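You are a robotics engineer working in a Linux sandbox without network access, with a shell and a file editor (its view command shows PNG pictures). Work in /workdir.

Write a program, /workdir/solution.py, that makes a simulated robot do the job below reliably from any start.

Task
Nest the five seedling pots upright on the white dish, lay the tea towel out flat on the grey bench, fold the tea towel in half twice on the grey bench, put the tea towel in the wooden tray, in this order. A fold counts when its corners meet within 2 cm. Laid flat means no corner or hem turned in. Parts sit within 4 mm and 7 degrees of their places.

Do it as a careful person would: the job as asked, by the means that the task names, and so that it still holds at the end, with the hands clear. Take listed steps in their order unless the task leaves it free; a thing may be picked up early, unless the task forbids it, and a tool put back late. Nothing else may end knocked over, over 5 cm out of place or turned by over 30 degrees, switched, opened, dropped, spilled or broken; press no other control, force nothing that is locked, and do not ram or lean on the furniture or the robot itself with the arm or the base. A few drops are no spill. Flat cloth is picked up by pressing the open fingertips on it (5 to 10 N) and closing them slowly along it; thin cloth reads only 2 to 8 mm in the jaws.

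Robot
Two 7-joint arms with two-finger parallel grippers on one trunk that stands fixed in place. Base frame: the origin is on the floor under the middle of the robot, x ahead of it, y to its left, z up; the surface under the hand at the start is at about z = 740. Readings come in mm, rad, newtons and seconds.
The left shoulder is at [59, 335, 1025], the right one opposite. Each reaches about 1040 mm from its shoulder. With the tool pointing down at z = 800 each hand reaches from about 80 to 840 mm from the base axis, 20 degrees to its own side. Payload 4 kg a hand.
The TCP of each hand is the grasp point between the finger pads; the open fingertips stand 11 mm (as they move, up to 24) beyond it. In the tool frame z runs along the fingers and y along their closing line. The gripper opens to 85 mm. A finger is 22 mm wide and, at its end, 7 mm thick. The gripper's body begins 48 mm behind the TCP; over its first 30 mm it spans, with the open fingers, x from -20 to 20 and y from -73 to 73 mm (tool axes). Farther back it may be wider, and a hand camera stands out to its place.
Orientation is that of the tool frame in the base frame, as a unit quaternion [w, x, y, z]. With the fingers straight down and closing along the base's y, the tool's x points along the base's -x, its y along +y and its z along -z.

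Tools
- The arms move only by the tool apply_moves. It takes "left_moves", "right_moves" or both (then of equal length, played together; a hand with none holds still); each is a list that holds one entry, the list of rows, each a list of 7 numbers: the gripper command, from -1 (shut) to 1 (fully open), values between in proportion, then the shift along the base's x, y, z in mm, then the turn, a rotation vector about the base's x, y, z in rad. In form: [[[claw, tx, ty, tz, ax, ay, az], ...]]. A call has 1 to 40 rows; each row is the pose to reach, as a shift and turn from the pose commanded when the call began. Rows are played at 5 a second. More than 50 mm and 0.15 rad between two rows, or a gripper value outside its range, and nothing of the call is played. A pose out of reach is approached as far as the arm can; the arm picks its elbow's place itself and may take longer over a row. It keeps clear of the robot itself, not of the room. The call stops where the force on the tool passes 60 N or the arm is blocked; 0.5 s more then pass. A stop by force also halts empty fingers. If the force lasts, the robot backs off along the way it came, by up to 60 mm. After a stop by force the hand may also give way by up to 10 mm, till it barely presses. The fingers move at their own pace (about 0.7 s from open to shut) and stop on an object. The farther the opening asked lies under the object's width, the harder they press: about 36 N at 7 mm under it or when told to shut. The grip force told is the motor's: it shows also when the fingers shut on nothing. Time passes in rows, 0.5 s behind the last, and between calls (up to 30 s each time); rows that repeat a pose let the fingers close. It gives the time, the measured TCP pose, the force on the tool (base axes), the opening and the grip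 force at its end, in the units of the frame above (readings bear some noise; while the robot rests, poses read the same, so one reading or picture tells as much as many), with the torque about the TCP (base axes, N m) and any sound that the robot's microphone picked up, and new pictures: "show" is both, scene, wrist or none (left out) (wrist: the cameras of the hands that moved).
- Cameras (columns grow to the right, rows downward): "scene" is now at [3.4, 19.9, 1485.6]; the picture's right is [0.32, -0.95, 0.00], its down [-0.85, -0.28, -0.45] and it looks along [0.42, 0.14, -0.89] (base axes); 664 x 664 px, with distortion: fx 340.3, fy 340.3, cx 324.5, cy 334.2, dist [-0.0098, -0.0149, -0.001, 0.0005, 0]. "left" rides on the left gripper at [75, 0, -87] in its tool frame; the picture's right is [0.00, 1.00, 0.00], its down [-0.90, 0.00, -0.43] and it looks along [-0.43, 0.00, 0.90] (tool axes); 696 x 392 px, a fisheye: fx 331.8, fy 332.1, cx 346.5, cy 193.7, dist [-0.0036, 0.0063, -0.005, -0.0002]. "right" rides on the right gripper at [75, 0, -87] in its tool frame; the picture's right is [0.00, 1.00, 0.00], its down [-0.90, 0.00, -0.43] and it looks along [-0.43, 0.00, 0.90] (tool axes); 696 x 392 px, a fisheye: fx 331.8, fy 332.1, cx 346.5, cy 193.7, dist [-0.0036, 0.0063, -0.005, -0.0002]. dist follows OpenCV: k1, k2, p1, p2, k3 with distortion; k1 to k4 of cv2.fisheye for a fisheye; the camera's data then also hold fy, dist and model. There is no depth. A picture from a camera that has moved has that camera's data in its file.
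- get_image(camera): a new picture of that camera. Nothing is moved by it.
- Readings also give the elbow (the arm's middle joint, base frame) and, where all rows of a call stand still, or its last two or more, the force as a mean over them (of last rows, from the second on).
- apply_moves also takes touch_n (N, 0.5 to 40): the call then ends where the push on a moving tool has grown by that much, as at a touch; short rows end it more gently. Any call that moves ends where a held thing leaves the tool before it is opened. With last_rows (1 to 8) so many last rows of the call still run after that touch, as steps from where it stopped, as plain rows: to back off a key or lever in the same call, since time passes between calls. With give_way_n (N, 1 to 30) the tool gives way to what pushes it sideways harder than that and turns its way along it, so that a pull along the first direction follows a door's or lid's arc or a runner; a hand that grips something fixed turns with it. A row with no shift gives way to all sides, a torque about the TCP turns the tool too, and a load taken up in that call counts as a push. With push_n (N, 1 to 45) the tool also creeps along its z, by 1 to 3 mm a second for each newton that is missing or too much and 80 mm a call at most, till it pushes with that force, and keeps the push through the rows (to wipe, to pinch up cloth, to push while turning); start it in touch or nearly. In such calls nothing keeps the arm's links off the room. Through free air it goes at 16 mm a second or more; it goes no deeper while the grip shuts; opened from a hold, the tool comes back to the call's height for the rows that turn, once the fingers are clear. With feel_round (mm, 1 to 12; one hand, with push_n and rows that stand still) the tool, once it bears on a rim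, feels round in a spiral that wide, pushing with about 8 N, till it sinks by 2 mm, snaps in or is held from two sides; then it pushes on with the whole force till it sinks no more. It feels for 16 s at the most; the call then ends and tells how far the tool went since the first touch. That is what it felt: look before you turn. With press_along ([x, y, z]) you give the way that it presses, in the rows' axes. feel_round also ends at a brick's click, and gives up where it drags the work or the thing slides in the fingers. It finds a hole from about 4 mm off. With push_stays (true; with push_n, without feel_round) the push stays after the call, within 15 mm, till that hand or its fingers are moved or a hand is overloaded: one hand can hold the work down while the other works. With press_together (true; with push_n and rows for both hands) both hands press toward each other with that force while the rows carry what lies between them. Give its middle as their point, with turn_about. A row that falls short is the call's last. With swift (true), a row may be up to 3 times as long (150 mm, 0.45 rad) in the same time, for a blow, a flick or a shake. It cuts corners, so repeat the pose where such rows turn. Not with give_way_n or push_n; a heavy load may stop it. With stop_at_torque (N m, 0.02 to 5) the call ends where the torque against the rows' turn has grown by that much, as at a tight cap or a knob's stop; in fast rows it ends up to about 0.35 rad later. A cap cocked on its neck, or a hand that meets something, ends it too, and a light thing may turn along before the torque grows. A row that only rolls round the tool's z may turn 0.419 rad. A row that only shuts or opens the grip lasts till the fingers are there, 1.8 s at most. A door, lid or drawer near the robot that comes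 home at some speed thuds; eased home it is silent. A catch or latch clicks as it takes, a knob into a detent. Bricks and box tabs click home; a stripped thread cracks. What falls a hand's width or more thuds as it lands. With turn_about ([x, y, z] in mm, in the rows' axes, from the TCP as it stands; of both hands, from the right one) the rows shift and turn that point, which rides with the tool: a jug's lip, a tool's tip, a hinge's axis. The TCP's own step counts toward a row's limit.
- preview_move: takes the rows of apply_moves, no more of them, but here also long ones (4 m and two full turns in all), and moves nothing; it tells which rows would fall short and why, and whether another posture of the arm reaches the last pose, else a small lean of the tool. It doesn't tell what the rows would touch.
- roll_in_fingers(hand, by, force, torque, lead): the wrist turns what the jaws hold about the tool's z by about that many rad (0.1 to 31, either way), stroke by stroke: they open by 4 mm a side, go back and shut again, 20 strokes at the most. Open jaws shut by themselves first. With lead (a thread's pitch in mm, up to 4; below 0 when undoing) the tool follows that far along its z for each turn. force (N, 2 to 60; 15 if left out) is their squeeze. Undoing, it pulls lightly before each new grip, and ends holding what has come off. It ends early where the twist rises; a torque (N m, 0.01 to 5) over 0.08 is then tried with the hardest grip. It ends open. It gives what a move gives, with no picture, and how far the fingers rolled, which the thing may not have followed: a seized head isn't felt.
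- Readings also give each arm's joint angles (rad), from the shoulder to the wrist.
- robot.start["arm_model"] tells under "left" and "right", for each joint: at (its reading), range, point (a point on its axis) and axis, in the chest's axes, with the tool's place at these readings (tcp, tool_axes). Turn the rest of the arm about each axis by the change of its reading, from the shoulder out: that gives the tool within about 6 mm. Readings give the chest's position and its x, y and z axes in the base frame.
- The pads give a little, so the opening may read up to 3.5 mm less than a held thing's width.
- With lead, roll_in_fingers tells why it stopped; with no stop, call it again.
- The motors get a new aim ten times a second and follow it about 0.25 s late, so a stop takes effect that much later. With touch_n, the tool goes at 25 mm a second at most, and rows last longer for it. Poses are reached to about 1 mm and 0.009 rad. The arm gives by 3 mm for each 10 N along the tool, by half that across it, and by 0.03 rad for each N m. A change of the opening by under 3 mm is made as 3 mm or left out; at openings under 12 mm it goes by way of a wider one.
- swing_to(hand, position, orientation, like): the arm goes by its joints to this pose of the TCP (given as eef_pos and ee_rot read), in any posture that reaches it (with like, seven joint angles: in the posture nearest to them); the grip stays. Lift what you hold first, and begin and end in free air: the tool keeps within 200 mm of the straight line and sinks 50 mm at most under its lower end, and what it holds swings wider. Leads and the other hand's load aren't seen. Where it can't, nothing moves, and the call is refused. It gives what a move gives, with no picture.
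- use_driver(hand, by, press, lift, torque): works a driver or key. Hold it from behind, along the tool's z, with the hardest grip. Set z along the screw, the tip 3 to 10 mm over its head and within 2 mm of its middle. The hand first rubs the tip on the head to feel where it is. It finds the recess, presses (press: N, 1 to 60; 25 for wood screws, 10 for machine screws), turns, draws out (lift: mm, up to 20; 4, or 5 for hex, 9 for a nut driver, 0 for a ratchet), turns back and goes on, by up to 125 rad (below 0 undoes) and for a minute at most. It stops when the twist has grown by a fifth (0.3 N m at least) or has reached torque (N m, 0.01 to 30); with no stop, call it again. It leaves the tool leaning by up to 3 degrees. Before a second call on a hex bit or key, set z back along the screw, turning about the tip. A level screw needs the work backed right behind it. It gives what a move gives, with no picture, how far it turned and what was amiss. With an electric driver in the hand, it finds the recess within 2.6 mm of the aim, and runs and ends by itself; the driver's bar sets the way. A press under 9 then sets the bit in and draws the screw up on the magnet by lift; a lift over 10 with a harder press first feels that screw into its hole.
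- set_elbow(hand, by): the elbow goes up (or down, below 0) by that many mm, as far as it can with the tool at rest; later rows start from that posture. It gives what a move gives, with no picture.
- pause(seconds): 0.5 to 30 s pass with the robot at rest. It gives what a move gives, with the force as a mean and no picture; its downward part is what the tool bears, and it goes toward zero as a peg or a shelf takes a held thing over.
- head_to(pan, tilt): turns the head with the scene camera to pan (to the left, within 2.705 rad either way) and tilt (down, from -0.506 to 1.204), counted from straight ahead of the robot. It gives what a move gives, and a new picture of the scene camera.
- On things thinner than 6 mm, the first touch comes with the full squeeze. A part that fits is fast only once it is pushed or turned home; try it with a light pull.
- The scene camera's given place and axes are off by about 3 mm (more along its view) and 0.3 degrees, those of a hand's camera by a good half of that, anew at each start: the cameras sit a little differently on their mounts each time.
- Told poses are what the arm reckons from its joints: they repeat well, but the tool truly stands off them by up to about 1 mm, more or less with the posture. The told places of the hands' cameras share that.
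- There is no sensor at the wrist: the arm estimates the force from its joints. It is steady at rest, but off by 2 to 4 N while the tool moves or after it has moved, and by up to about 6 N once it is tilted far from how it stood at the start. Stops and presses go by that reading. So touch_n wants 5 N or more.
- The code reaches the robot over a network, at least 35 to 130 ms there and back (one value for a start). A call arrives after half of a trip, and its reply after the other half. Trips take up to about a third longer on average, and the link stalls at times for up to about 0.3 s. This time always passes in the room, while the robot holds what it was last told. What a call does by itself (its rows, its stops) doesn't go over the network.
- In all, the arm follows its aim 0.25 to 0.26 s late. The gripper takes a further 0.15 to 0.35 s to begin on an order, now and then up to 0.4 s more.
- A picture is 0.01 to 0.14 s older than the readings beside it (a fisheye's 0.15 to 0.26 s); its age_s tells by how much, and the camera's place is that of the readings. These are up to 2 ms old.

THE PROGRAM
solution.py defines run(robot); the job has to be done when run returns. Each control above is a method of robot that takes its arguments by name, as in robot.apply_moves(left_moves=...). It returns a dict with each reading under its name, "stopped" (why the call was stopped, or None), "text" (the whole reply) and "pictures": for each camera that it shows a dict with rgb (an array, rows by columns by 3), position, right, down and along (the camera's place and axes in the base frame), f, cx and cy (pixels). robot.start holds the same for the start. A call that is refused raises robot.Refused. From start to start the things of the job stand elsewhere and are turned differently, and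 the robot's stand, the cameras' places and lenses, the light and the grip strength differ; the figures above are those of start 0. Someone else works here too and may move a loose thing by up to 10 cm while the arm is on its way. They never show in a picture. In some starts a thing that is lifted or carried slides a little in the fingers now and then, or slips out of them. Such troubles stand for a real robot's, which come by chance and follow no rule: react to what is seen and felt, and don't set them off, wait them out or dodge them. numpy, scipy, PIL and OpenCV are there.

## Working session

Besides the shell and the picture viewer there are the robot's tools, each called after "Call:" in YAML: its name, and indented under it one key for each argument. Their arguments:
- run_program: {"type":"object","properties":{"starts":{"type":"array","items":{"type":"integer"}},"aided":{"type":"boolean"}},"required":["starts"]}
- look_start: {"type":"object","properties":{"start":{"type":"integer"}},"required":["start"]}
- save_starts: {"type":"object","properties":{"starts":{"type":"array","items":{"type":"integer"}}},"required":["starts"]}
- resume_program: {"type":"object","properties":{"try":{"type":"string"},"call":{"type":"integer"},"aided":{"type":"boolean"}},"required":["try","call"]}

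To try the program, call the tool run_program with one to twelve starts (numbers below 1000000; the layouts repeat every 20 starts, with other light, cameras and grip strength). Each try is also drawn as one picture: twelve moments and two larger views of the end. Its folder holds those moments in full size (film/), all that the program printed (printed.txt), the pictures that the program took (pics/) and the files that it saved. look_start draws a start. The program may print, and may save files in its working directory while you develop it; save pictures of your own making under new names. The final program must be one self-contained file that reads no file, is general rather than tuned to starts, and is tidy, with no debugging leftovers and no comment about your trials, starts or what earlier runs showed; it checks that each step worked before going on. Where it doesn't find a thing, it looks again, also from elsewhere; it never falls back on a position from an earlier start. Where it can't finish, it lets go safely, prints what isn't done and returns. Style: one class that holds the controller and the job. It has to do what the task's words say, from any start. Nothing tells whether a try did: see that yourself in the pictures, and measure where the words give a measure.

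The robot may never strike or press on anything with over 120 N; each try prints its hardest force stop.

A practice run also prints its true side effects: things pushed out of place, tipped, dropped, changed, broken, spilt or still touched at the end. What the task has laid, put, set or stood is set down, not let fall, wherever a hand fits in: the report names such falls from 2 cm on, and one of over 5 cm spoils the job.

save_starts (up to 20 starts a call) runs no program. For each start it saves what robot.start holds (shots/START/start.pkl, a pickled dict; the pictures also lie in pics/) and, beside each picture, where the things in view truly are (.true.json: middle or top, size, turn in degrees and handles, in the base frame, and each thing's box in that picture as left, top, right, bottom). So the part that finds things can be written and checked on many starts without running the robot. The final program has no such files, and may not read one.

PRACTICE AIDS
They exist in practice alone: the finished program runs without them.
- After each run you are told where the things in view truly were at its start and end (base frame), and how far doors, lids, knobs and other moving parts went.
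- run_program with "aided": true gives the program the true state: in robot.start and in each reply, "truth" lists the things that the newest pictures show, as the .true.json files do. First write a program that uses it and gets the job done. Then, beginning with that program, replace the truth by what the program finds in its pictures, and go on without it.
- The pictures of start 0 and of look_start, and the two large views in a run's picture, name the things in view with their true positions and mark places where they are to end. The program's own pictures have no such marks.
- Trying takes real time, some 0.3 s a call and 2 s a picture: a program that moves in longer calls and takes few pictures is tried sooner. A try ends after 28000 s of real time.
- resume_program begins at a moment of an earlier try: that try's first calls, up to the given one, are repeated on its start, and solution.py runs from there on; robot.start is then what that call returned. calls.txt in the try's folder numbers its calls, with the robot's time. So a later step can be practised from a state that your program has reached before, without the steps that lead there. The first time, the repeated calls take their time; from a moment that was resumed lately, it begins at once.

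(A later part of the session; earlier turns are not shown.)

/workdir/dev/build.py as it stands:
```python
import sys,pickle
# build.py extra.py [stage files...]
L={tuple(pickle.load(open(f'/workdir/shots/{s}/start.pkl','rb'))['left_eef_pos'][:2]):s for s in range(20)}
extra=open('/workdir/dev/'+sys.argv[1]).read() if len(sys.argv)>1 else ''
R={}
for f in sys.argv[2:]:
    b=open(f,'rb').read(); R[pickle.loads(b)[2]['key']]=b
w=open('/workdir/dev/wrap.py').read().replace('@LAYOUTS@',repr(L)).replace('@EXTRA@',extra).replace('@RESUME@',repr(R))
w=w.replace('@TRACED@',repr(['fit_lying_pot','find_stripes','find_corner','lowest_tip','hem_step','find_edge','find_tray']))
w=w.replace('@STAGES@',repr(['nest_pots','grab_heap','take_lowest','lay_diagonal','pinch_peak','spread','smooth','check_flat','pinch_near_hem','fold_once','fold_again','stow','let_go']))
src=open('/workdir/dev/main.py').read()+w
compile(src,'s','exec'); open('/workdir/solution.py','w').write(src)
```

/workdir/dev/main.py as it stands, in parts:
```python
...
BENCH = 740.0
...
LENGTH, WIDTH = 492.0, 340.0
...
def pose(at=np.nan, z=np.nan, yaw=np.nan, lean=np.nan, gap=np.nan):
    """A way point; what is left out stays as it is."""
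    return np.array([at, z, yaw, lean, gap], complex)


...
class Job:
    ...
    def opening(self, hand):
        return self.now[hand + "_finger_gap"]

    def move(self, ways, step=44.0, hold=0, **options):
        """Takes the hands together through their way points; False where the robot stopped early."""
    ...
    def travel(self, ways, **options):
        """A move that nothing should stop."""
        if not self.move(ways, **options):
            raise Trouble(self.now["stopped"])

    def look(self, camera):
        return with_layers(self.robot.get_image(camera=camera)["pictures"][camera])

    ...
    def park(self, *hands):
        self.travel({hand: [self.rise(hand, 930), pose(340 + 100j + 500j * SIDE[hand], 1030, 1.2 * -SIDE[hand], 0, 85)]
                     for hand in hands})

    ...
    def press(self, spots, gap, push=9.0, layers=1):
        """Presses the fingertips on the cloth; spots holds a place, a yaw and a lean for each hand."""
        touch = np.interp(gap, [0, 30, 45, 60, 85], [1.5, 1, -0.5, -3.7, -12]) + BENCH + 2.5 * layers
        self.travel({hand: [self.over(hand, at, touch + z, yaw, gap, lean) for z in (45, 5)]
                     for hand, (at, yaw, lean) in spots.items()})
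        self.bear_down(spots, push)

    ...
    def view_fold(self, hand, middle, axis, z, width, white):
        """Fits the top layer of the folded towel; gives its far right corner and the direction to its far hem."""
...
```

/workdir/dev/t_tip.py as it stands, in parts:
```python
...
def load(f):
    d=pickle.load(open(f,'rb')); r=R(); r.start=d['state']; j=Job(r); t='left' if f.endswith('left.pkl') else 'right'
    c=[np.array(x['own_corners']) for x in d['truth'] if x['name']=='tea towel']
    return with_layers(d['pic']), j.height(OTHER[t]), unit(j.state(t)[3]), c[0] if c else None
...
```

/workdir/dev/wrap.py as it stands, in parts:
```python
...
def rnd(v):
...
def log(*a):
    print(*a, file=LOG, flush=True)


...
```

View /workdir/viz/a.png

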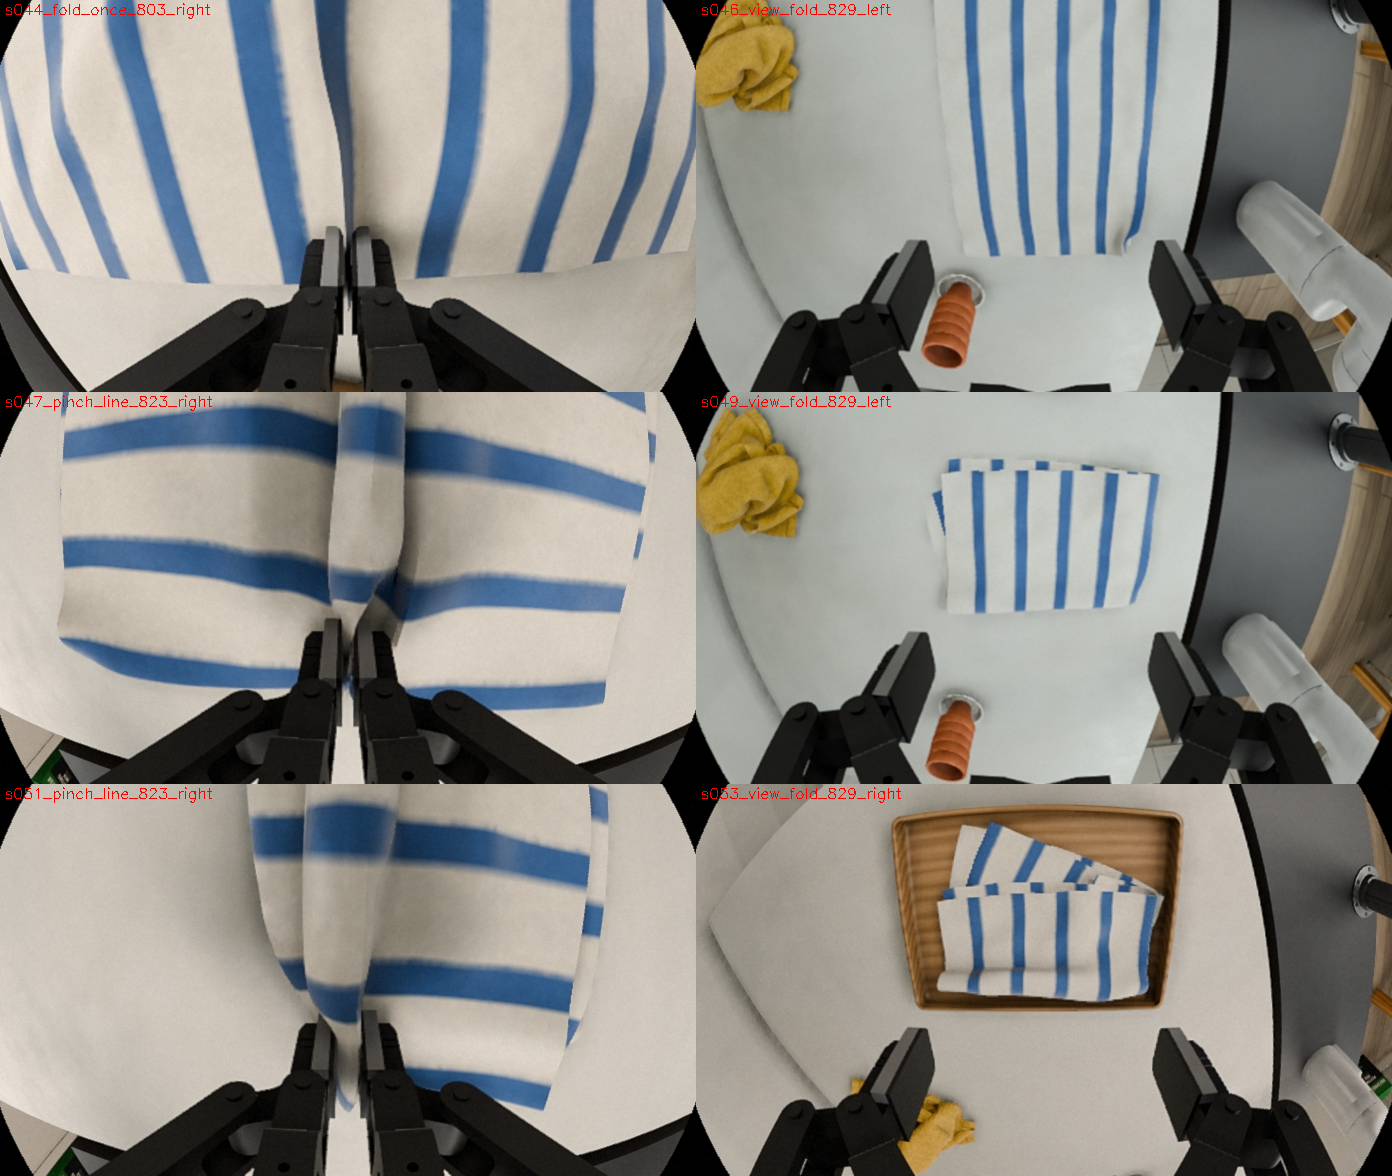

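```bash
cd /workdir && python - <<'E'
import pickle,glob,numpy as np,cv2
d=pickle.load(open(glob.glob('runs/014_start11/s049*')[0],'rb'))
for t in d['truth']: print(t if t['name']=='tea towel' else t['name'])
fs=[glob.glob(p)[0] for p in ['runs/014_start11/s047*','runs/014_start11/s051*','runs/014_start17/s047*','runs/014_start9/s047*']]
ims=[]
for f in fs:
    im=pickle.load(open(f,'rb'))['pic']['rgb'].astype(np.float32)[:300,150:550]
    g=cv2.GaussianBlur(np.log(im.mean(2)+5),(0,0),1.5)
    m=np.hypot(cv2.Sobel(g,cv2.CV_32F,1,0),cv2.Sobel(g,cv2.CV_32F,0,1))
    ims.append(cv2.resize(np.clip(m*1800,0,255).astype(np.uint8),None,fx=1.7,fy=1.7))
cv2.imwrite('viz/a.png',np.vstack([np.hstack(ims[:2]),np.hstack(ims[2:])]))
E
nproc; sed -n 170,178p runs/014_start11/calls.txt | cut -c1-200
```

```text
white dish
seedling pot
seedling pot
seedling pot
seedling pot
seedling pot
{'name': 'tea towel', 'centre': [387.0, 184.0, 745.0], 'corners': [[263.0, 265.0, 742.0], [257.0, 98.0, 754.0], [491.0, 89.0, 745.0], [503.0, 280.0, 750.0]], 'top_z': 765.0, 'own_corners': [[491.0, 89.0, 745.0], [499.0, 104.0, 749.0], [527.0, 135.0, 741.0], [514.0, 127.0, 743.0]], 'lies_open': 0.27}
grey bench
linen tray
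wooden tray
2
170 281.2 s apply_moves
171 281.3 s get_image
172 286.3 s apply_moves
173 287.9 s apply_moves
174 289.4 s apply_moves
175 292.9 s apply_moves
176 295.3 s apply_moves
177 295.3 s get_image
178 298.6 s apply_moves
```

View /workdir/viz/a.png

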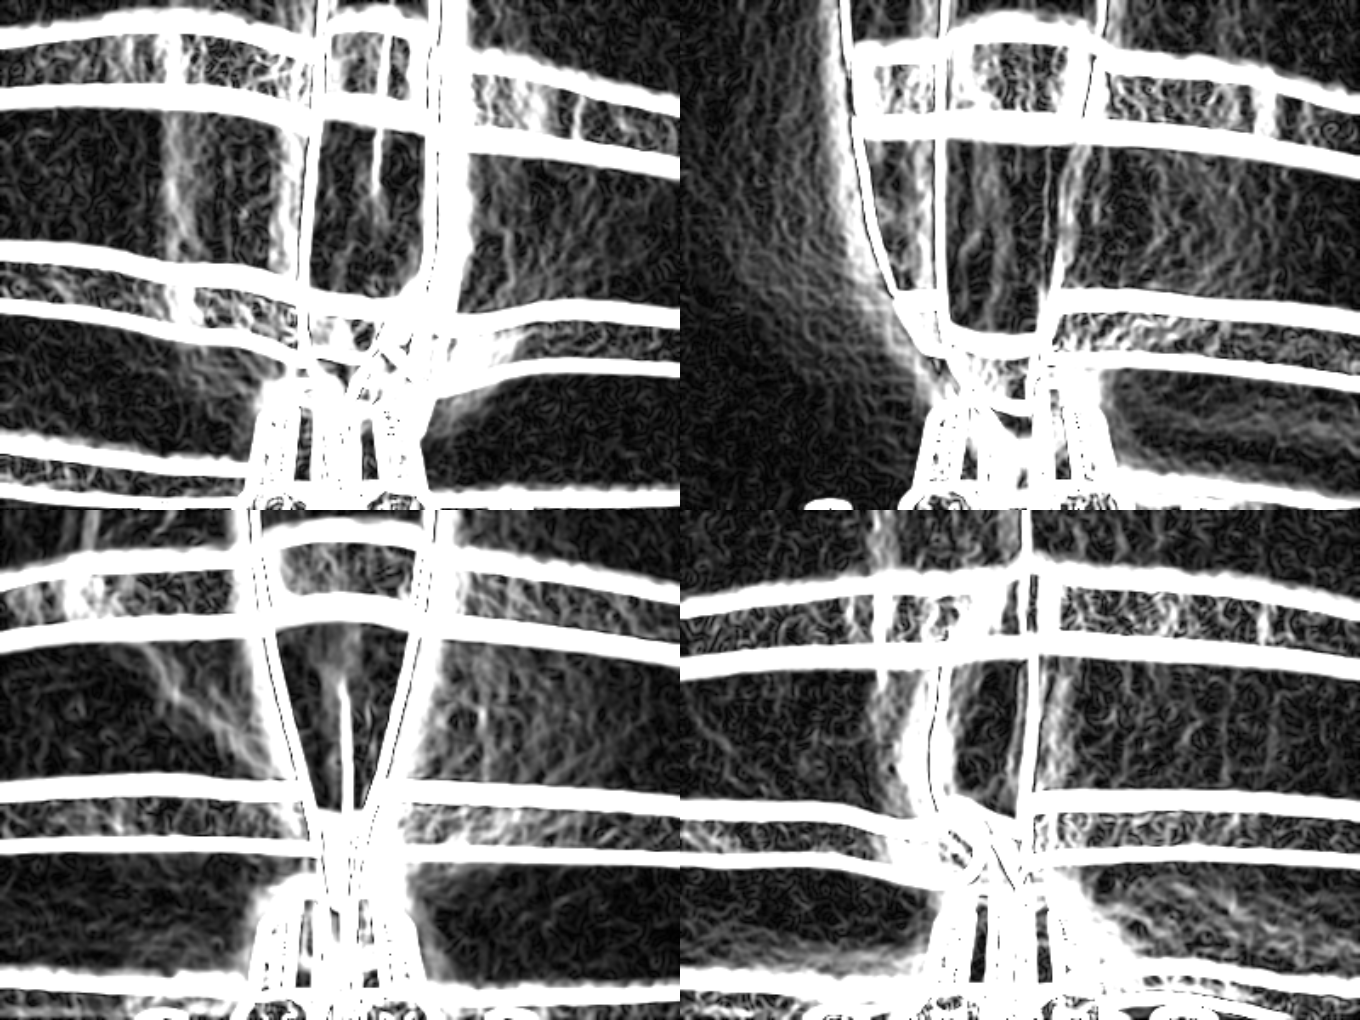

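```bash
cd /workdir && cat > dev/x4.py <<'E'
    def corners(self):
        return self.own[:, 0] + 1j * self.own[:, 1]

    def resumed(self, name, args):
        self.park("right")
        middle, white = args
        corner, axis = self.view_fold("left", middle, 1, BENCH + 4, WIDTH, white)
        hem = corner + axis * 1j * WIDTH / 2
        for gap, push, rows, inset, off in [(60, 9, 1, 22, 0), (60, 9, 14, 22, 0), (80, 9, 1, 22, 0), (80, 9, 19, 22, 0),
                                            (80, 5, 19, 22, 0), (80, 16, 19, 22, 0), (60, 9, 14, 8, 0), (60, 9, 14, 22, 8)]:
            at = hem + axis * (-inset + 1j * off)
            self.press({"left": (at, np.angle(axis), 0)}, gap, push, layers=2)
            self.look("left")
            c0 = self.corners()
            self.move({"left": [pose(gap=g) for g in np.linspace(gap, 0, rows + 1)[1:]]}, push_n=push, hold=3 * (rows > 1))
            self.look("left")
            c1 = self.corners()
            log("EXP", gap, push, rows, inset, off, "gap", self.opening("left"), "moved", rnd(np.round(c1 - c0)),
                "gather", rnd([abs(c0[a] - c0[b]) - abs(c1[a] - c1[b]) for a, b in ((0, 3), (1, 2))]))
            self.move({"left": [pose(gap=g) for g in np.linspace(0, min(gap + 5, 85), 5)[1:]]}, push_n=6, hold=3)
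            self.travel({"left": [pose(z=790)]})
E
python dev/build.py x4.py runs/014_start14/stage_170_fold_again.stage runs/014_start17/stage_171_fold_again.stage runs/014_start9/stage_171_fold_again.stage runs/014_start11/stage_174_fold_again.stage
```

```text
(no output)
```

Call:
resume_program:
  try: "014_start14"
  call: 170
  aided: true

```text
start 14: the program ran to its end; ended at 432 s after 68 calls; force stops 1, the hardest at 60 N; side effects: none; picture: runs/015_start14/film.png
truly, at the start (base frame, mm): white dish middle [504.0, 430.0, 746.0], turned -94.0 degrees; seedling pot middle [267.0, 541.0, 768.0], turned -120.0 degrees; seedling pot middle [291.0, 450.0, 768.0], turned -83.0 degrees; seedling pot middle [394.0, 567.0, 768.0], turned -93.0 degrees; seedling pot middle [405.0, 480.0, 768.0], turned -63.0 degrees; seedling pot middle [490.0, 545.0, 768.0], turned -90.0 degrees; tea towel middle [448.0, 107.0, 766.0], its own corners [[466.0, 255.0, 741.0], [388.0, 107.0, 743.0], [527.0, 18.0, 741.0], [435.0, 103.0, 816.0]], 20% lying open; grey bench top [580.0, 130.0, 740.0], turned 90.0 degrees; linen tray top [415.0, -196.0, 746.0], turned -116.0 degrees; wooden tray middle [415.0, -196.0, 755.0], turned -116.0 degrees
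truly, at the end (base frame, mm): white dish middle [504.0, 430.0, 746.0], turned -94.0 degrees; seedling pot middle [504.0, 430.0, 844.0], turned -121.0 degrees; seedling pot middle [503.0, 430.0, 826.0], turned -83.0 degrees; seedling pot middle [504.0, 430.0, 808.0], turned -98.0 degrees; seedling pot middle [504.0, 430.0, 772.0], turned -64.0 degrees; seedling pot middle [505.0, 429.0, 790.0], turned -90.0 degrees; tea towel middle [403.0, 113.0, 751.0], its own corners [[193.0, 120.0, 741.0], [453.0, 87.0, 741.0], [598.0, 168.0, 742.0], [386.0, 158.0, 743.0]], 31% lying open; grey bench top [580.0, 130.0, 740.0], turned 90.0 degrees; linen tray top [415.0, -196.0, 746.0], turned -116.0 degrees; wooden tray middle [415.0, -196.0, 755.0], turned -116.0 degrees; yellow t-shirt middle [808.0, 26.0, 770.0], its own corners (two of the hem, then the upper outer ends) [[729.0, 20.0, 741.0], [801.0, 29.0, 741.0], [857.0, -74.0, 741.0], [753.0, 101.0, 741.0]], the middle of its top edge [892.0, 2.0, 745.0], 21% lying open
```

```bash
cd /workdir; grep -E "EXP|STOP|resumed|Trace|Error|Trouble" runs/015_start14/log.txt | cut -c1-220; tail -2 runs/015_start14/log.txt | cut -c1-200; ls runs/015_start14/*.pkl | wc -l; head -20 runs/015_start14/log.txt | cut -c1-200
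```

```text
resumed at fold_again 170 time 285.8
    s047_resumed_1013_left [[194, 121, 741], [432, 13, 741], [600, 31, 744], [390, 102, 742]] open 0.32
302s/771 resumed_1015 | l 459.0+145.0j z742.0 F[2.2, -2.4, 9.5] gap 2.0 gf 32 
    s048_resumed_1016_left [[193, 120, 741], [435, 31, 741], [602, 65, 744], [392, 117, 742]] open 0.33
EXP 60 9 1 22 0 gap 2.0 moved (-1.0-1.0j, 3.0+18.0j, 2.0+34.0j, 2.0+15.0j) gather (-2.10, -1.46)
305s/784 resumed_1020 | l 456.5+147.6j z735.4 F[-0.1, 0.1, 5.6] gap 66.1 gf 1 
306s/788 resumed_1021 | l 455.3+148.3j z788.8 F[2.0, 0.4, 0.6] gap 65.5 gf 0 
    s049_resumed_1013_left [[193, 120, 741], [435, 31, 741], [604, 66, 745], [393, 116, 742]] open 0.33
319s/838 resumed_1015 | l 458.3+146.1j z742.3 F[1.3, -0.1, 8.9] gap 2.9 gf 4 
    s050_resumed_1016_left [[193, 120, 741], [437, 45, 741], [604, 88, 743], [390, 127, 742]] open 0.32
EXP 60 9 14 22 0 gap 2.9 moved (0.0+0.0j, 2.0+14.0j, 0.0+22.0j, -3.0+11.0j) gather (2.92, 0.14)
322s/853 resumed_1020 | l 457.0+146.8j z735.4 F[0.4, 0.1, 4.8] gap 65.5 gf 1 
324s/856 resumed_1021 | l 456.9+147.2j z788.7 F[1.3, -0.9, 0.2] gap 65.5 gf 0 
    s051_resumed_1013_left [[193, 120, 741], [439, 42, 741], [606, 87, 746], [394, 124, 742]] open 0.32
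330s/878 resumed_1015 | l 458.0+145.5j z742.1 F[1.3, -2.5, 9.4] gap 2.9 gf 32 
    s052_resumed_1016_left [[193, 120, 741], [438, 61, 741], [604, 114, 745], [389, 138, 745]] open 0.3
EXP 80 9 1 22 0 gap 2.9 moved (0.0+0.0j, -1.0+19.0j, -2.0+27.0j, -5.0+14.0j) gather (4.22, -1.30)
334s/888 resumed_1020 | l 456.2+146.8j z728.8 F[-0.7, -0.5, 4.7] gap 85.5 gf 1 
335s/891 resumed_1021 | l 455.8+148.5j z788.4 F[0.5, -0.1, 0.1] gap 85.3 gf 0 
    s053_resumed_1013_left [[193, 121, 741], [440, 58, 741], [605, 114, 744], [391, 135, 742]] open 0.32
354s/936 resumed_1015 | l 457.6+145.2j z742.3 F[-0.6, -1.0, 10.0] gap 2.9 gf 31 
    s054_resumed_1016_left [[193, 121, 741], [444, 76, 741], [604, 145, 743], [387, 147, 745]] open 0.29
EXP 80 9 19 22 0 gap 2.9 moved (0.0+0.0j, 4.0+18.0j, -1.0+31.0j, -4.0+12.0j) gather (2.76, 0.00)
357s/946 resumed_1020 | l 456.2+146.6j z732.2 F[0.7, -0.1, 1.8] gap 85.3 gf 0 
358s/950 resumed_1021 | l 455.9+146.5j z790.7 F[1.2, 1.4, 0.0] gap 85.3 gf 0 
    s055_resumed_1013_left [[193, 121, 741], [451, 70, 741], [601, 142, 743], [387, 145, 744]] open 0.32
374s/1010 resumed_1015 | l 456.6+147.2j z742.4 F[0.7, -0.5, 5.2] gap 4.9 gf 9 
    s056_resumed_1016_left [[193, 120, 741], [455, 96, 741], [601, 153, 743], [385, 154, 750]] open 0.27
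EXP 80 5 19 22 0 gap 4.9 moved (<-90.0, 4.0+26.0j, 0.0+11.0j, -2.0+9.0j) gather (0.49, 9.65)
377s/1026 resumed_1020 | l 456.7+146.7j z729.7 F[-1.1, -0.5, 5.6] gap 85.5 gf 0 
378s/1030 resumed_1021 | l 455.7+147.6j z787.9 F[0.8, -0.6, 0.9] gap 85.3 gf 0 
    s057_resumed_1013_left [[193, 120, 741], [456, 77, 741], [601, 154, 742], [386, 149, 744]] open 0.31
395s/1106 resumed_1015 | l 459.1+148.2j z742.7 F[0.1, 4.2, 16.2] gap 4.9 gf 8 
    s058_resumed_1016_left [[193, 120, 741], [452, 110, 741], [598, 175, 743], [387, 162, 747]] open 0.27
EXP 80 16 19 22 0 gap 4.9 moved (0.0+0.0j, -4.0+33.0j, -3.0+21.0j, 1.0+13.0j) gather (-3.33, 4.36)
398s/1124 resumed_1020 | l 456.8+146.7j z730.1 F[-0.3, 0.2, 4.7] gap 85.5 gf 0 
399s/1128 resumed_1021 | l 456.7+147.9j z788.0 F[-0.5, -0.3, 0.5] gap 85.3 gf 0 
    s059_resumed_1013_left [[193, 120, 741], [455, 84, 741], [595, 171, 742], [386, 154, 743]] open 0.31
408s/1163 resumed_1015 | l 471.0+149.4j z742.9 F[0.7, 1.8, 9.0] gap 4.3 gf 32 
    s060_resumed_1016_left [[193, 120, 741], [456, 104, 741], [600, 175, 744], [389, 158, 745]] open 0.27
EXP 60 9 14 8 0 gap 4.3 moved (0.0+0.0j, 1.0+20.0j, 5.0+4.0j, 3.0+4.0j) gather (-3.68, 4.28)
411s/1179 resumed_1020 | l 469.8+148.7j z735.9 F[0.7, 0.6, 5.6] gap 65.5 gf 2 
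412s/1183 resumed_1021 | l 469.4+149.8j z787.7 F[1.4, -0.2, 0.7] gap 64.7 gf 0 
    s061_resumed_1013_left [[193, 120, 741], [456, 80, 741], [597, 165, 742], [389, 152, 743]] open 0.31
427s/1240 resumed_1015 | l 456.5+153.3j z742.2 F[2.4, -2.2, 9.6] gap 4.9 gf 4 
    s062_resumed_1016_left [[193, 120, 741], [455, 98, 741], [599, 169, 743], [388, 159, 748]] open 0.28
EXP 60 9 14 22 8 gap 4.9 moved (0.0+0.0j, -1.0+18.0j, 2.0+4.0j, -1.0+7.0j) gather (-0.27, 4.09)
430s/1255 resumed_1020 | l 454.6+155.1j z735.6 F[-0.3, -1.0, 4.8] gap 65.5 gf 1 
432s/1258 resumed_1021 | l 454.4+154.8j z788.2 F[0.8, -0.2, 0.2] gap 65.2 gf 0 
430s/1255 resumed_1020 | l 454.6+155.1j z735.6 F[-0.3, -1.0, 4.8] gap 65.5 gf 1 
432s/1258 resumed_1021 | l 454.4+154.8j z788.2 F[0.8, -0.2, 0.2] gap 65.2 gf 0 
17
resumed at fold_again 170 time 285.8
290s/742 park_420 | r 339.9-400.3j z1030.5 F[-0.4, -0.2, -0.6] gap 84.7 gf 0 
293s/746 view_fold_828 | l 386.5+158.5j z1000.2 F[1.3, -1.2, -0.1] gap 85.3 gf 0 
    s046_view_fold_829_left [[194, 121, 741], [432, 13, 741], [600, 31, 745], [390, 102, 742]] open 0.32
      find_stripes -> (465.4-23.5j, <-169.9, -0.05)
297s/754 press_590 | l 455.6+147.9j z745.9 F[0.8, 0.2, 0.2] gap 60.3 gf 0 
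298s/758 bear_down_596 | l 455.9+147.5j z736.8 F[0.3, 0.7, 4.2] gap 60.9 gf 1 
300s/762 bear_down_596 | l 456.6+146.1j z735.9 F[-0.3, -0.5, 7.2] gap 61.2 gf 2 
    s047_resumed_1013_left [[194, 121, 741], [432, 13, 741], [600, 31, 744], [390, 102, 742]] open 0.32
302s/771 resumed_1015 | l 459.0+145.0j z742.0 F[2.2, -2.4, 9.5] gap 2.0 gf 32 
    s048_resumed_1016_left [[193, 120, 741], [435, 31, 741], [602, 65, 744], [392, 117, 742]] open 0.33
EXP 60 9 1 22 0 gap 2.0 moved (-1.0-1.0j, 3.0+18.0j, 2.0+34.0j, 2.0+15.0j) gather (-2.10, -1.46)
305s/784 resumed_1020 | l 456.5+147.6j z735.4 F[-0.1, 0.1, 5.6] gap 66.1 gf 1 
306s/788 resumed_1021 | l 455.3+148.3j z788.8 F[2.0, 0.4, 0.6] gap 65.5 gf 0 
307s/791 press_590 | l 456.9+146.8j z745.9 F[0.7, 0.0, 0.3] gap 60.3 gf 0 
308s/795 bear_down_596 | l 457.1+146.7j z736.6 F[0.4, -0.7, 4.2] gap 60.9 gf 1 
310s/799 bear_down_596 | l 457.6+145.8j z735.9 F[-0.6, -1.4, 8.1] gap 61.5 gf 3 
    s049_resumed_1013_left [[193, 120, 741], [435, 31, 741], [604, 66, 745], [393, 116, 742]] open 0.33
319s/838 resumed_1015 | l 458.3+146.1j z742.3 F[1.3, -0.1, 8.9] gap 2.9 gf 4 
    s050_resumed_1016_left [[193, 120, 741], [437, 45, 741], [604, 88, 743], [390, 127, 742]] open 0.32
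```

```bash
cd /workdir && paste <(cut -c1-40 runs/014_start14/calls.txt) <(cut -c1-40 runs/015_start14/calls.txt) | sed -n '1,4p;68,74p;100,104p;120,172p' | awk 'NR<12 || NR%4==0'; ls runs/015_start14/film runs/015_start14/pics | head -20; grep -n "^==" runs/014_start14/log.txt | cut -c1-120
```

```text
1 7.3 s apply_moves	1 7.3 s apply_moves
2 8.6 s head_to	2 8.6 s head_to
3 8.7 s get_image	3 8.7 s get_image
4 10.8 s apply_moves	4 10.8 s apply_moves
68 106.4 s get_image	68 106.6 s get_image
69 109.3 s apply_moves	69 109.4 s apply_moves
70 110.5 s head_to	70 110.7 s head_to
71 110.7 s get_image	71 110.8 s get_image
72 110.9 s get_image	72 111.0 s get_image
73 114.9 s apply_moves	73 115.1 s apply_moves
74 119.6 s apply_moves	74 119.7 s apply_moves
100 153.9 s apply_moves	100 153.0 s apply_moves
104 165.4 s apply_moves	104 164.8 s apply_moves
123 195.1 s apply_moves	123 196.3 s apply_moves
127 204.7 s apply_moves	127 205.9 s apply_moves
131 211.2 s get_image	131 212.5 s get_image
135 220.1 s get_image	135 217.4 s get_image
139 231.0 s apply_moves	139 228.5 s apply_moves
143 241.3 s apply_moves	143 238.8 s apply_moves
147 249.2 s apply_moves	147 246.7 s apply_moves
151 258.0 s get_image	151 249.9 s get_image
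155 264.1 s apply_moves	155 260.1 s apply_moves
159 274.0 s get_image	159 267.2 s get_image
163 283.8 s apply_moves	163 272.2 s apply_moves
167 289.9 s get_image	167 278.7 s get_image
171 301.5 s apply_moves	171 289.8 s apply_moves
runs/015_start14/film:
00_0s.png
01_25s.png
02_50s.png
03_67s.png
04_89s.png
05_111s.png
06_144s.png
07_181s.png
08_236s.png
09_279s.png
10_354s.png
11_432s.png

runs/015_start14/pics:
209_left.json
209_left.png
213_left.json
213_left.png
215_left.json
2:== nest_pots() after call 1
73:== grab_heap(left) after call 71
79:== take_lowest(left) after call 76
121:== take_lowest(right) after call 108
139:== lay_diagonal(580.9) after call 123
146:== pinch_peak() after call 129
156:== spread() after call 135
166:== smooth() after call 144
206:== fold_once({'left': array([690.20022814+354.50714959j, 192.26092169+345, True) after call 160
217:== fold_again(386.0+178.5j, True) after call 170
235:== stow(386.4+119.2j, <0.3, True) after call 186
251:== let_go <run_path>.Trouble: the towel slipped out
257:== grab_heap(left) after call 206
263:== take_lowest(left) after call 211
311:== take_lowest(right) after call 247
344:== take_lowest(left) after call 273
362:== lay_diagonal(594.5) after call 288
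369:== pinch_peak() after call 294
373:== let_go <run_path>.Trouble: a corner of the towel does not show
```

View /workdir/runs/015_start14/film.png

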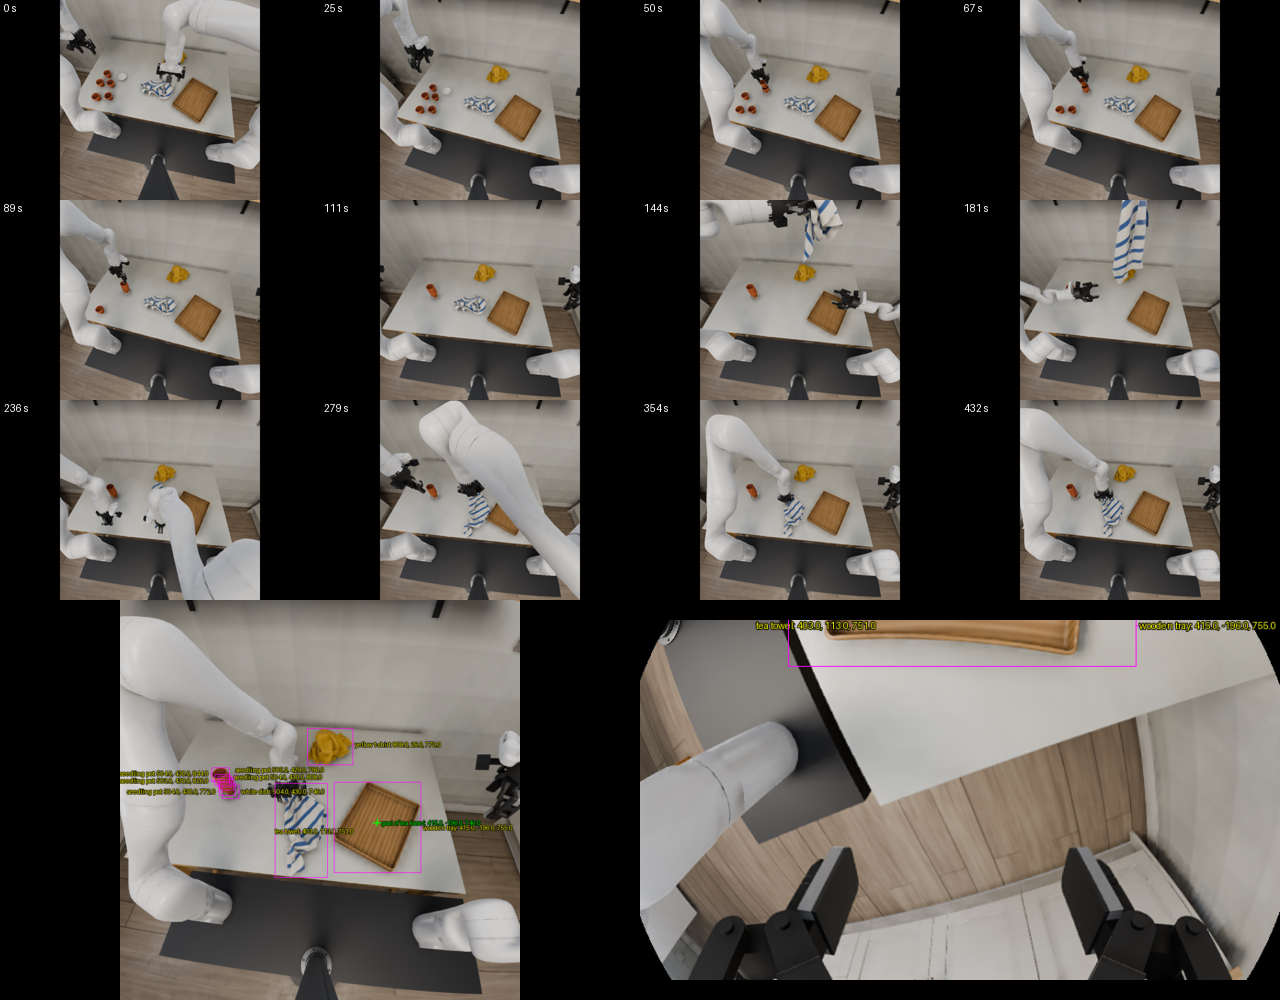

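```bash
cd /workdir && cat dev/dry.py; cat dev/t_ik.py | head -60; python - <<'E'
import pickle
s=pickle.load(open('/workdir/shots/0/start.pkl','rb'))
for h in ('left','right'):
    print(h,[ (j['range']) for j in s['arm_model'][h]['joints']] if 'joints' in s['arm_model'][h] else s['arm_model'][h])
print([k for k in s])
E
```

```text
"""Kinematic dry run with stubbed vision: catches Python errors, reach problems and arm clashes."""
import sys,json,pickle,inspect; sys.path.insert(0,'dev')
import numpy as np, main, geo
from main import *
def seg(a,b,c,d):
    t=np.linspace(0,1,12)[:,None]; return np.linalg.norm((a+t*(b-a))[:,None]-(c+t*(d-c))[None],axis=2).min()
class Fake:
    class Refused(Exception): pass
    def __init__(s,S):
        s.start=S; s.q={h:np.array(S[h+'_joint angles']) for h in HANDS}; s.gap={h:85 for h in HANDS}; s.t=0; s.said={}
        s.cmd={h:geo.fk(h,s.q[h])[:2] for h in HANDS}; s.start=dict(S,**s.read())
    def read(s):
        o={'stopped':None,'time_s':s.t}
        for h in HANDS:
            P,R=s.cmd[h]; x,y,z,w=Rotation.from_matrix(R).as_quat()
            o.update({h+'_eef_pos':P,h+'_ee_rot':[w,x,y,z],h+'_finger_gap':max(3,s.gap[h]),h+'_contact_force':[0,0,9]})
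        return o
    def say(s,kind,v):
        f=[x for x in inspect.stack() if x.function not in ('say','apply_moves','play','move','go','travel','carry','carry_pairs','press','pinch','bear_down','slide')][0]
        k=(f.function,f.lineno,kind); s.said[k]=max(s.said.get(k,-1e9),round(v,2))
    def apply_moves(s,left_moves=None,right_moves=None,**k):
        mv={h:m[0] for h,m in zip(HANDS,(left_moves,right_moves)) if m}
        base=dict(s.cmd); n=len(list(mv.values())[0]); assert n<=40
        for h,m in mv.items():
            m=np.array([[0]*7]+m); assert np.linalg.norm(np.diff(m[:,1:4],axis=0),axis=1).max()<=50
            r=Rotation.from_rotvec(m[:,4:]); assert (r[1:]*r[:-1].inv()).magnitude().max()<=0.15
        for i in range(n):
            for h,m in mv.items():
                p=base[h][0]+m[i][1:4]; r=Rotation.from_rotvec(m[i][4:])*Rotation.from_matrix(base[h][1])
                q=s.q[h].copy(); q[2]*=0.9
                s.q[h],e,er=geo.ik(h,p,r,q,40); s.cmd[h]=p,r.as_matrix(); s.gap[h]=(m[i][0]+1)*42.5
                if e>2 or er>0.02: s.say(h+' short',e+100*er)
            C={}
            for h in HANDS:
                P,R,pts,_=geo.fk(h,s.q[h])
                C[h]=[(pts[1],pts[3],50),(pts[3],pts[5],47),(pts[5],P-R[:,2]*100,47),(P-R[:,2]*100,P+R[:,2]*15,22),(P-R[:,2]*110+R[:,0]*30,P-R[:,2]*100+R[:,0]*80,28),(P-R[:,2]*150,P-R[:,2]*150-R[:,0]*55,28)]
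            d=min(seg(a,b,c,e)-r1-r2 for a,b,r1 in C['left'] for c,e,r2 in C['right'])
            if d<40: s.say('clash',-d)
            for h in HANDS:
                d=min(seg(a,b,np.array([3,10,740.]),np.array([3,20,1520.]))-r-50 for a,b,r in C[h])
                if d<40: s.say('trunk',-d)
                if s.stack is not None:
                    d=min(seg(a,b,s.stack-[0,0,100],s.stack)-r-29 for a,b,r in C[h])
                    if d<30: s.say('stack',-d)
        s.t+=n*.2+.5
        return s.read()
    stack=None
    def head_to(s,**k): return s.read()
    def pause(s,**k): return s.read()
    def get_image(s,camera): return s.start
DX,DY=0,0
def go(n):
    S=pickle.load(open(f'shots/{n}/start.pkl','rb'))
    T=json.load(open(f'shots/{n}/pics/000_left.true.json'))['things']+json.load(open(f'shots/{n}/pics/000_scene.true.json'))['things']
    pots=list({complex(*t['centre'][:2]) for t in T if t['name']=='seedling pot'}); dish=[complex(*t['centre'][:2]) for t in T if t['name']=='white dish'][0]
    main.find_pots=lambda pic,z:list(pots); main.find_dish=lambda *a:(dish,1); main.fit_rim=lambda pic,l,g,z,*a:(g,z,1)
    def fs(pic,plane,count,width,window,guess,reach,angles):
        ax=heading(np.mean(angles)); return guess-ax*complex(window[0]+window[1],window[2]+window[3])/2,ax,1
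    main.find_stripes=fs; main.hanging_outline=lambda *a:np.array([900.]); main.lowest_tip=lambda *a:np.array([480+DX,DY,950.])
    def fc(pic,guess,side,bearings,reach):
        ax=heading(np.mean(bearings)); return guess-ax*(26+35j*side),ax,bool(ax.real>0),True
    main.find_corner=fc; main.find_edge=lambda *a:181.
    tr=[t for t in T if t['name']=='wooden tray'][0]; ax=heading(np.radians(tr['yaw'])); ax=ax if abs(ax.real)>.7 else 1j*ax
    main.find_tray=lambda p:(complex(*tr['centre'][:2]),ax*np.sign(ax.real),315,235)
    R=Fake(S)
    class D(Job):
        GAP2=GAP3=60; PUSH2=PUSH3=9; INSET=20; TILT3=0
        def let_go(s):
            import traceback; traceback.print_exc(); raise SystemExit
        def check_flat(s):
            o=Job.check_flat(s); s.k=getattr(s,'k',0)+1
            return o if s.k>1 else None
        def take_lowest(s,h): Job.take_lowest(s,h); return 570
        def has_pot(s): return True
        def locate_stack(s,pic): pass
        def flatten(s): R.stack=np.array([dish.real,dish.imag,850]); return Job.flatten(s)
    D(R).work()
    print(n,'time',round(R.t)); 
    for k,v in R.said.items(): print('   ',k,v)
for n in sys.argv[1:]: go(int(n))
import sys,pickle; sys.path.insert(0,'dev')
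import numpy as np, geo
from main import *
def best(h,p):
    t,r=tool_frame(p); out=[]
    for q0 in ([-0.3,0.3,0,1.4,0,1.3,0],[-1,0.5,0,1.6,0,1.3,0],[0.8,0.3,0,1.4,0,1.3,0],[-1.5,0.6,0.8,1.6,0,1.5,0]):
        q,e,er=geo.ik(h,t,r,np.array(q0,float),80); out.append((e+100*er>1,abs(q[5]),q))
    return min(out,key=lambda o:o[:2])
for h,y in (('left',356),('left',470),('right',55),('right',165)):
  for x in (160,200,240):
    s=''
    for l in (0.3,0.6,0.9,1.2,1.5):
        bad,j6,q=best(h,pose(x+1j*y,1200,INWARD[h],l*heading(INWARD[h]),0)); s+=f" | {l}: "+('--' if bad else f"j2 {q[1]:.1f} j3 {q[2]:.1f} j4 {q[3]:.1f} j6 {q[5]:.2f}")
    print(h,y,x,s)
left {'at': [-0.11903, 0.52831, 0.60441, 1.39871, -0.30107, 1.30795, -2.40419], 'range': [[-3.05433, 3.05433], [-2.19911, 2.19911], [-3.05433, 3.05433], [0.03491, 2.53073], [-3.05433, 3.05433], [-2.04204, 2.04204], [-3.05433, 3.05433]], 'point': [[60.0, 330.0, -128.4], [59.4, 335.3, 0.0], [163.9, 354.3, 181.7], [272.9, 362.0, 361.6], [425.6, 492.5, 305.4], [501.4, 561.2, 277.8], [501.4, 561.0, 110.4]], 'axis': [[0.0, 0.0, -1.0], [-0.1187, 0.9929, 0.0], [0.5005, 0.0598, 0.8637], [-0.585, 0.7587, 0.2864], [0.7145, 0.6493, -0.2606], [-0.6725, 0.7401, 0.0002], [-0.0007, -0.0004, -1.0]], 'slides': [False, False, False, False, False, False, False], 'tcp': [501.3, 560.9, -31.7], 'tool_axes': [[-1.0, -0.0002, 0.0007], [-0.0002, 1.0, -0.0004], [-0.0007, -0.0004, -1.0]]}
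right {'at': [0.8683, 0.43494, -0.00698, 1.25803, 0.00279, 1.44915, 2.26701], 'range': [[-3.05433, 3.05433], [-2.19911, 2.19911], [-3.05433, 3.05433], [0.03491, 2.53073], [-3.05433, 3.05433], [-2.04204, 2.04204], [-3.05433, 3.05433]], 'point': [[60.0, -330.0, -128.4], [64.1, -333.5, 0.0], [126.2, -270.0, 190.8], [178.6, -198.2, 381.6], [306.3, -35.3, 356.3], [373.6, 45.5, 343.4], [373.4, 45.5, 175.9]], 'axis': [[0.0, 0.0, 1.0], [-0.7632, 0.6462, 0.0], [-0.2722, -0.3215, -0.9069], [-0.7673, 0.6413, 0.003], [-0.6363, -0.7618, 0.1217], [-0.7675, 0.6411, 0.0002], [0.0004, 0.0003, 1.0]], 'slides': [False, False, False, False, False, False, False], 'tcp': [373.3, 45.5, 33.9], 'tool_axes': [[-1.0, -0.0003, 0.0004], [-0.0003, 1.0, -0.0003], [-0.0004, -0.0003, -1.0]]}
['stopped', 'text', 'time_s', 'left_eef_pos', 'left_ee_rot', 'left_contact_force', 'left_torque', 'left_finger_gap', 'left_finger_force', 'left_joint angles', 'left_elbow', 'right_eef_pos', 'right_ee_rot', 'right_contact_force', 'right_torque', 'right_finger_gap', 'right_finger_force', 'right_joint angles', 'right_elbow', 'chest position', 'chest axes', 'head pan, tilt', 'pictures', 'arm_model']
```

```bash
cd /workdir && cat > dev/joints.py <<'E'
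import sys,glob,pickle,numpy as np
for run in sys.argv[1:]:
    print('--',run); last=None
    for f in sorted(glob.glob(run+'/s*.pkl')):
        name=f.split('/')[-1][5:-4]
        if 'pot' in name or 'dish' in name or name==last: continue
        last=name; s=pickle.load(open(f,'rb'))['state']
        print(f.split('/')[-1][1:4],name[:22].ljust(22),*[' '.join(f'{q:4.1f}' for q in s[h+'_joint angles'])+' |' for h in ('left','right')],np.round(s['right_elbow']).astype(int).tolist())
E
python dev/joints.py runs/014_start11 runs/014_start17
```

```text
-- runs/014_start11
017 locate_tray_426_scene  -0.5  0.2  0.4  1.6 -0.1  1.3  2.1 |  0.3 -0.1  0.6  1.9  0.0  1.3  1.4 | [42, -343, 1445]
018 grab_heap_623_scene    -0.5  0.2  0.4  1.6 -0.1  1.3  2.1 |  0.3 -0.1  0.6  1.9  0.0  1.3  1.4 | [42, -343, 1445]
019 find_tip_636_right      0.6 -0.0  0.3  0.9 -0.9  1.0  0.6 | -1.0  1.2 -0.6  2.2 -1.2  1.0  3.1 | [272, -657, 1185]
020 find_tip_641_right      0.6 -0.1  0.3  1.1 -0.9  0.9  0.8 | -1.0  1.2 -0.6  2.2 -1.2  1.0  3.1 | [272, -657, 1185]
031 find_tip_636_left      -1.0  1.2 -0.6  2.2 -1.2  1.0  3.1 | -1.7 -0.0 -1.9  0.9 -1.0  1.0  0.7 | [48, -318, 1445]
032 find_tip_641_left      -1.0  1.2 -0.6  2.2 -1.2  1.0  3.1 | -1.7  0.1 -2.1  1.1 -0.7  0.8  0.7 | [39, -377, 1443]
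036 lay_diagonal_689_scene -0.6  0.6 -0.5  0.8  0.1  1.9  1.3 | -0.2  0.6 -1.0  1.0  0.1  1.5  1.0 | [279, -394, 1378]
037 pinch_peak_702_left     0.1  0.7 -0.9  1.4  0.5  1.3  1.5 |  0.4  0.5 -0.6  2.3  0.5  0.5  0.2 | [237, -265, 1401]
038 pinch_peak_703_left     0.1  0.7 -0.6  2.0  0.8  0.6  1.1 |  0.4  0.5 -0.6  2.3  0.5  0.5  0.2 | [237, -265, 1401]
039 spread_722_scene       -0.5  0.1 -0.4  1.6 -0.2  0.2  1.9 |  0.7  0.6 -0.3  1.0  1.3  1.0  0.3 | [238, -199, 1383]
040 view_sides_740_left    -0.3  0.5 -0.4  1.7  0.2  1.0  1.4 |  0.5  0.8 -0.5  1.1  0.4  1.3  0.6 | [331, -177, 1308]
041 view_sides_740_right   -0.3  0.5 -0.4  1.7  0.2  1.0  1.4 |  0.5  0.8 -0.5  1.1  0.4  1.3  0.6 | [331, -177, 1308]
042 view_sides_740_left    -0.3  0.3 -0.3  1.8  0.1  1.1  1.5 |  0.6  0.7 -0.4  1.1  0.3  1.4  0.6 | [287, -183, 1347]
043 view_sides_740_right   -0.3  0.3 -0.3  1.8  0.1  1.1  1.5 |  0.6  0.7 -0.4  1.1  0.3  1.4  0.6 | [287, -183, 1347]
044 fold_once_803_right     0.1  0.7 -0.0  2.1  0.6  0.5  0.8 |  0.6  0.9 -0.4  1.4  0.4  0.9  0.5 | [341, -147, 1279]
045 fold_once_807_scene    -0.3  0.4 -0.3  1.4  0.1  1.1  1.5 |  0.6  0.8 -0.4  0.7  0.4  1.5  0.7 | [318, -165, 1314]
046 view_fold_829_left     -0.0  0.2 -0.5  1.8  0.1  1.2  1.1 | -0.4 -0.0 -0.1  1.9 -0.0  1.3  1.5 | [45, -330, 1445]
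047 pinch_line_823_right    0.2  0.7 -0.1  1.8  0.0  0.7 -0.3 |  1.2  1.0 -0.1  1.3  0.2  0.9 -1.3 | [191, -12, 1268]
048 fold_again_842_scene    0.5  0.6 -0.1  1.3  0.0  1.3 -0.6 |  1.0  0.3 -0.1  1.8  0.1  1.0 -1.1 | [141, -214, 1421]
049 view_fold_829_left      0.1  0.2 -0.5  1.7  0.1  1.2  0.9 |  0.6 -0.1  0.8  1.9  0.1  1.3  1.4 | [39, -353, 1444]
050 locate_tray_426_scene   0.1  0.2 -0.5  1.7  0.1  1.2  0.9 |  0.6 -0.1  0.8  1.9  0.1  1.3  1.4 | [39, -353, 1444]
051 pinch_line_823_right    0.2  0.7 -0.1  1.8  0.0  0.7 -0.3 |  1.3  0.9  0.2  1.3 -0.1  0.8 -1.2 | [147, 0, 1271]
052 stow_860_scene          0.9  0.9 -0.2  0.7  0.1  1.1 -0.6 |  1.0 -0.1  0.5  2.2  0.1  1.0 -1.0 | [52, -352, 1445]
053 view_fold_829_right    -1.6  0.4 -1.2  1.6  0.4  1.4  1.6 |  1.0  0.3  0.9  1.6 -0.3  1.3 -2.1 | [141, -213, 1421]
-- runs/014_start17
019 locate_tray_426_scene  -0.3  0.2  0.6  1.6 -0.1  1.3  2.1 |  0.3 -0.1  0.5  1.9  0.0  1.3  1.4 | [41, -343, 1445]
020 grab_heap_623_scene    -0.3  0.2  0.6  1.6 -0.1  1.3  2.1 |  0.3 -0.1  0.5  1.9  0.0  1.3  1.4 | [41, -343, 1445]
021 find_tip_636_right      0.9 -0.0  0.6  0.9 -0.8  1.0  0.6 | -1.0  1.2 -0.7  2.2 -1.2  1.0  3.1 | [270, -659, 1183]
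022 find_tip_641_right      0.9 -0.1  0.5  1.1 -0.8  0.8  0.7 | -1.0  1.2 -0.7  2.2 -1.2  1.0  3.1 | [270, -659, 1183]
031 find_tip_636_left       1.9 -1.5  2.1  2.3 -0.7  0.5  2.6 |  0.1 -0.0 -0.1  0.9 -0.9  1.0  0.7 | [54, -336, 1446]
032 find_tip_641_left       1.9 -1.5  2.1  2.3 -0.7  0.5  2.6 |  0.1 -0.1 -0.1  1.1 -1.0  0.9  0.8 | [27, -339, 1444]
036 lay_diagonal_689_scene  2.4 -0.6  2.4  0.8  0.2  1.9  1.3 |  0.3  0.5 -0.1  1.0 -0.3  1.6  1.2 | [248, -286, 1398]
037 pinch_peak_702_left     3.0 -0.6  2.1  1.5  0.5  1.3  1.6 |  0.9  0.5 -0.0  2.1  0.0  0.5  0.6 | [176, -186, 1403]
038 pinch_peak_703_left     3.0 -0.8  2.4  2.1  0.9  0.7  1.1 |  0.9  0.5 -0.0  2.1  0.0  0.5  0.6 | [176, -186, 1403]
039 spread_722_scene        2.3 -0.1  2.4  1.6 -0.2  0.2  1.9 |  1.0  0.5  0.3  1.1  0.9  0.8  0.4 | [182, -160, 1390]
040 view_sides_740_left     2.3 -0.7  1.9  1.8  0.7  1.2  0.9 |  0.7  0.8 -0.0  1.1  0.0  1.3  0.8 | [278, -135, 1328]
041 view_sides_740_right    2.3 -0.7  1.9  1.8  0.7  1.2  0.9 |  0.7  0.8 -0.0  1.1  0.0  1.3  0.8 | [278, -135, 1328]
042 view_sides_740_left     2.2 -0.6  1.8  1.8  0.6  1.3  1.0 |  0.8  0.6  0.1  1.1 -0.0  1.4  0.8 | [234, -145, 1360]
043 view_sides_740_right    2.2 -0.6  1.8  1.8  0.6  1.3  1.0 |  0.8  0.6  0.1  1.1 -0.0  1.4  0.8 | [234, -145, 1360]
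044 fold_once_803_right     2.7 -0.9  2.3  2.1  1.2  1.0  0.4 |  0.8  0.9  0.0  1.5 -0.1  0.8  0.8 | [286, -100, 1295]
045 fold_once_807_scene     2.3 -0.7  1.9  1.5  0.7  1.3  1.1 |  0.7  0.8  0.1  0.8  0.1  1.4  0.9 | [279, -138, 1329]
046 view_fold_829_left      2.5 -0.4  1.8  1.8  0.4  1.3  0.8 |  0.2 -0.0  0.4  1.9  0.0  1.3  1.4 | [44, -339, 1445]
047 pinch_line_823_right    2.9 -0.9  2.4  1.8  0.7  0.8 -0.8 |  1.3  0.9  0.1  1.3  0.0  0.8 -1.2 | [167, -10, 1275]
048 fold_again_842_scene    3.1 -1.0  1.7  1.3  0.9  1.7 -1.3 |  1.1  0.4  0.1  1.7  0.1  1.0 -1.1 | [125, -199, 1419]
049 run_1067_scene          3.1 -1.1  1.6  1.3  1.0  1.7 -1.3 |  1.3 -0.3  1.2  1.9  0.3  1.3  1.1 | [37, -432, 1433]
```

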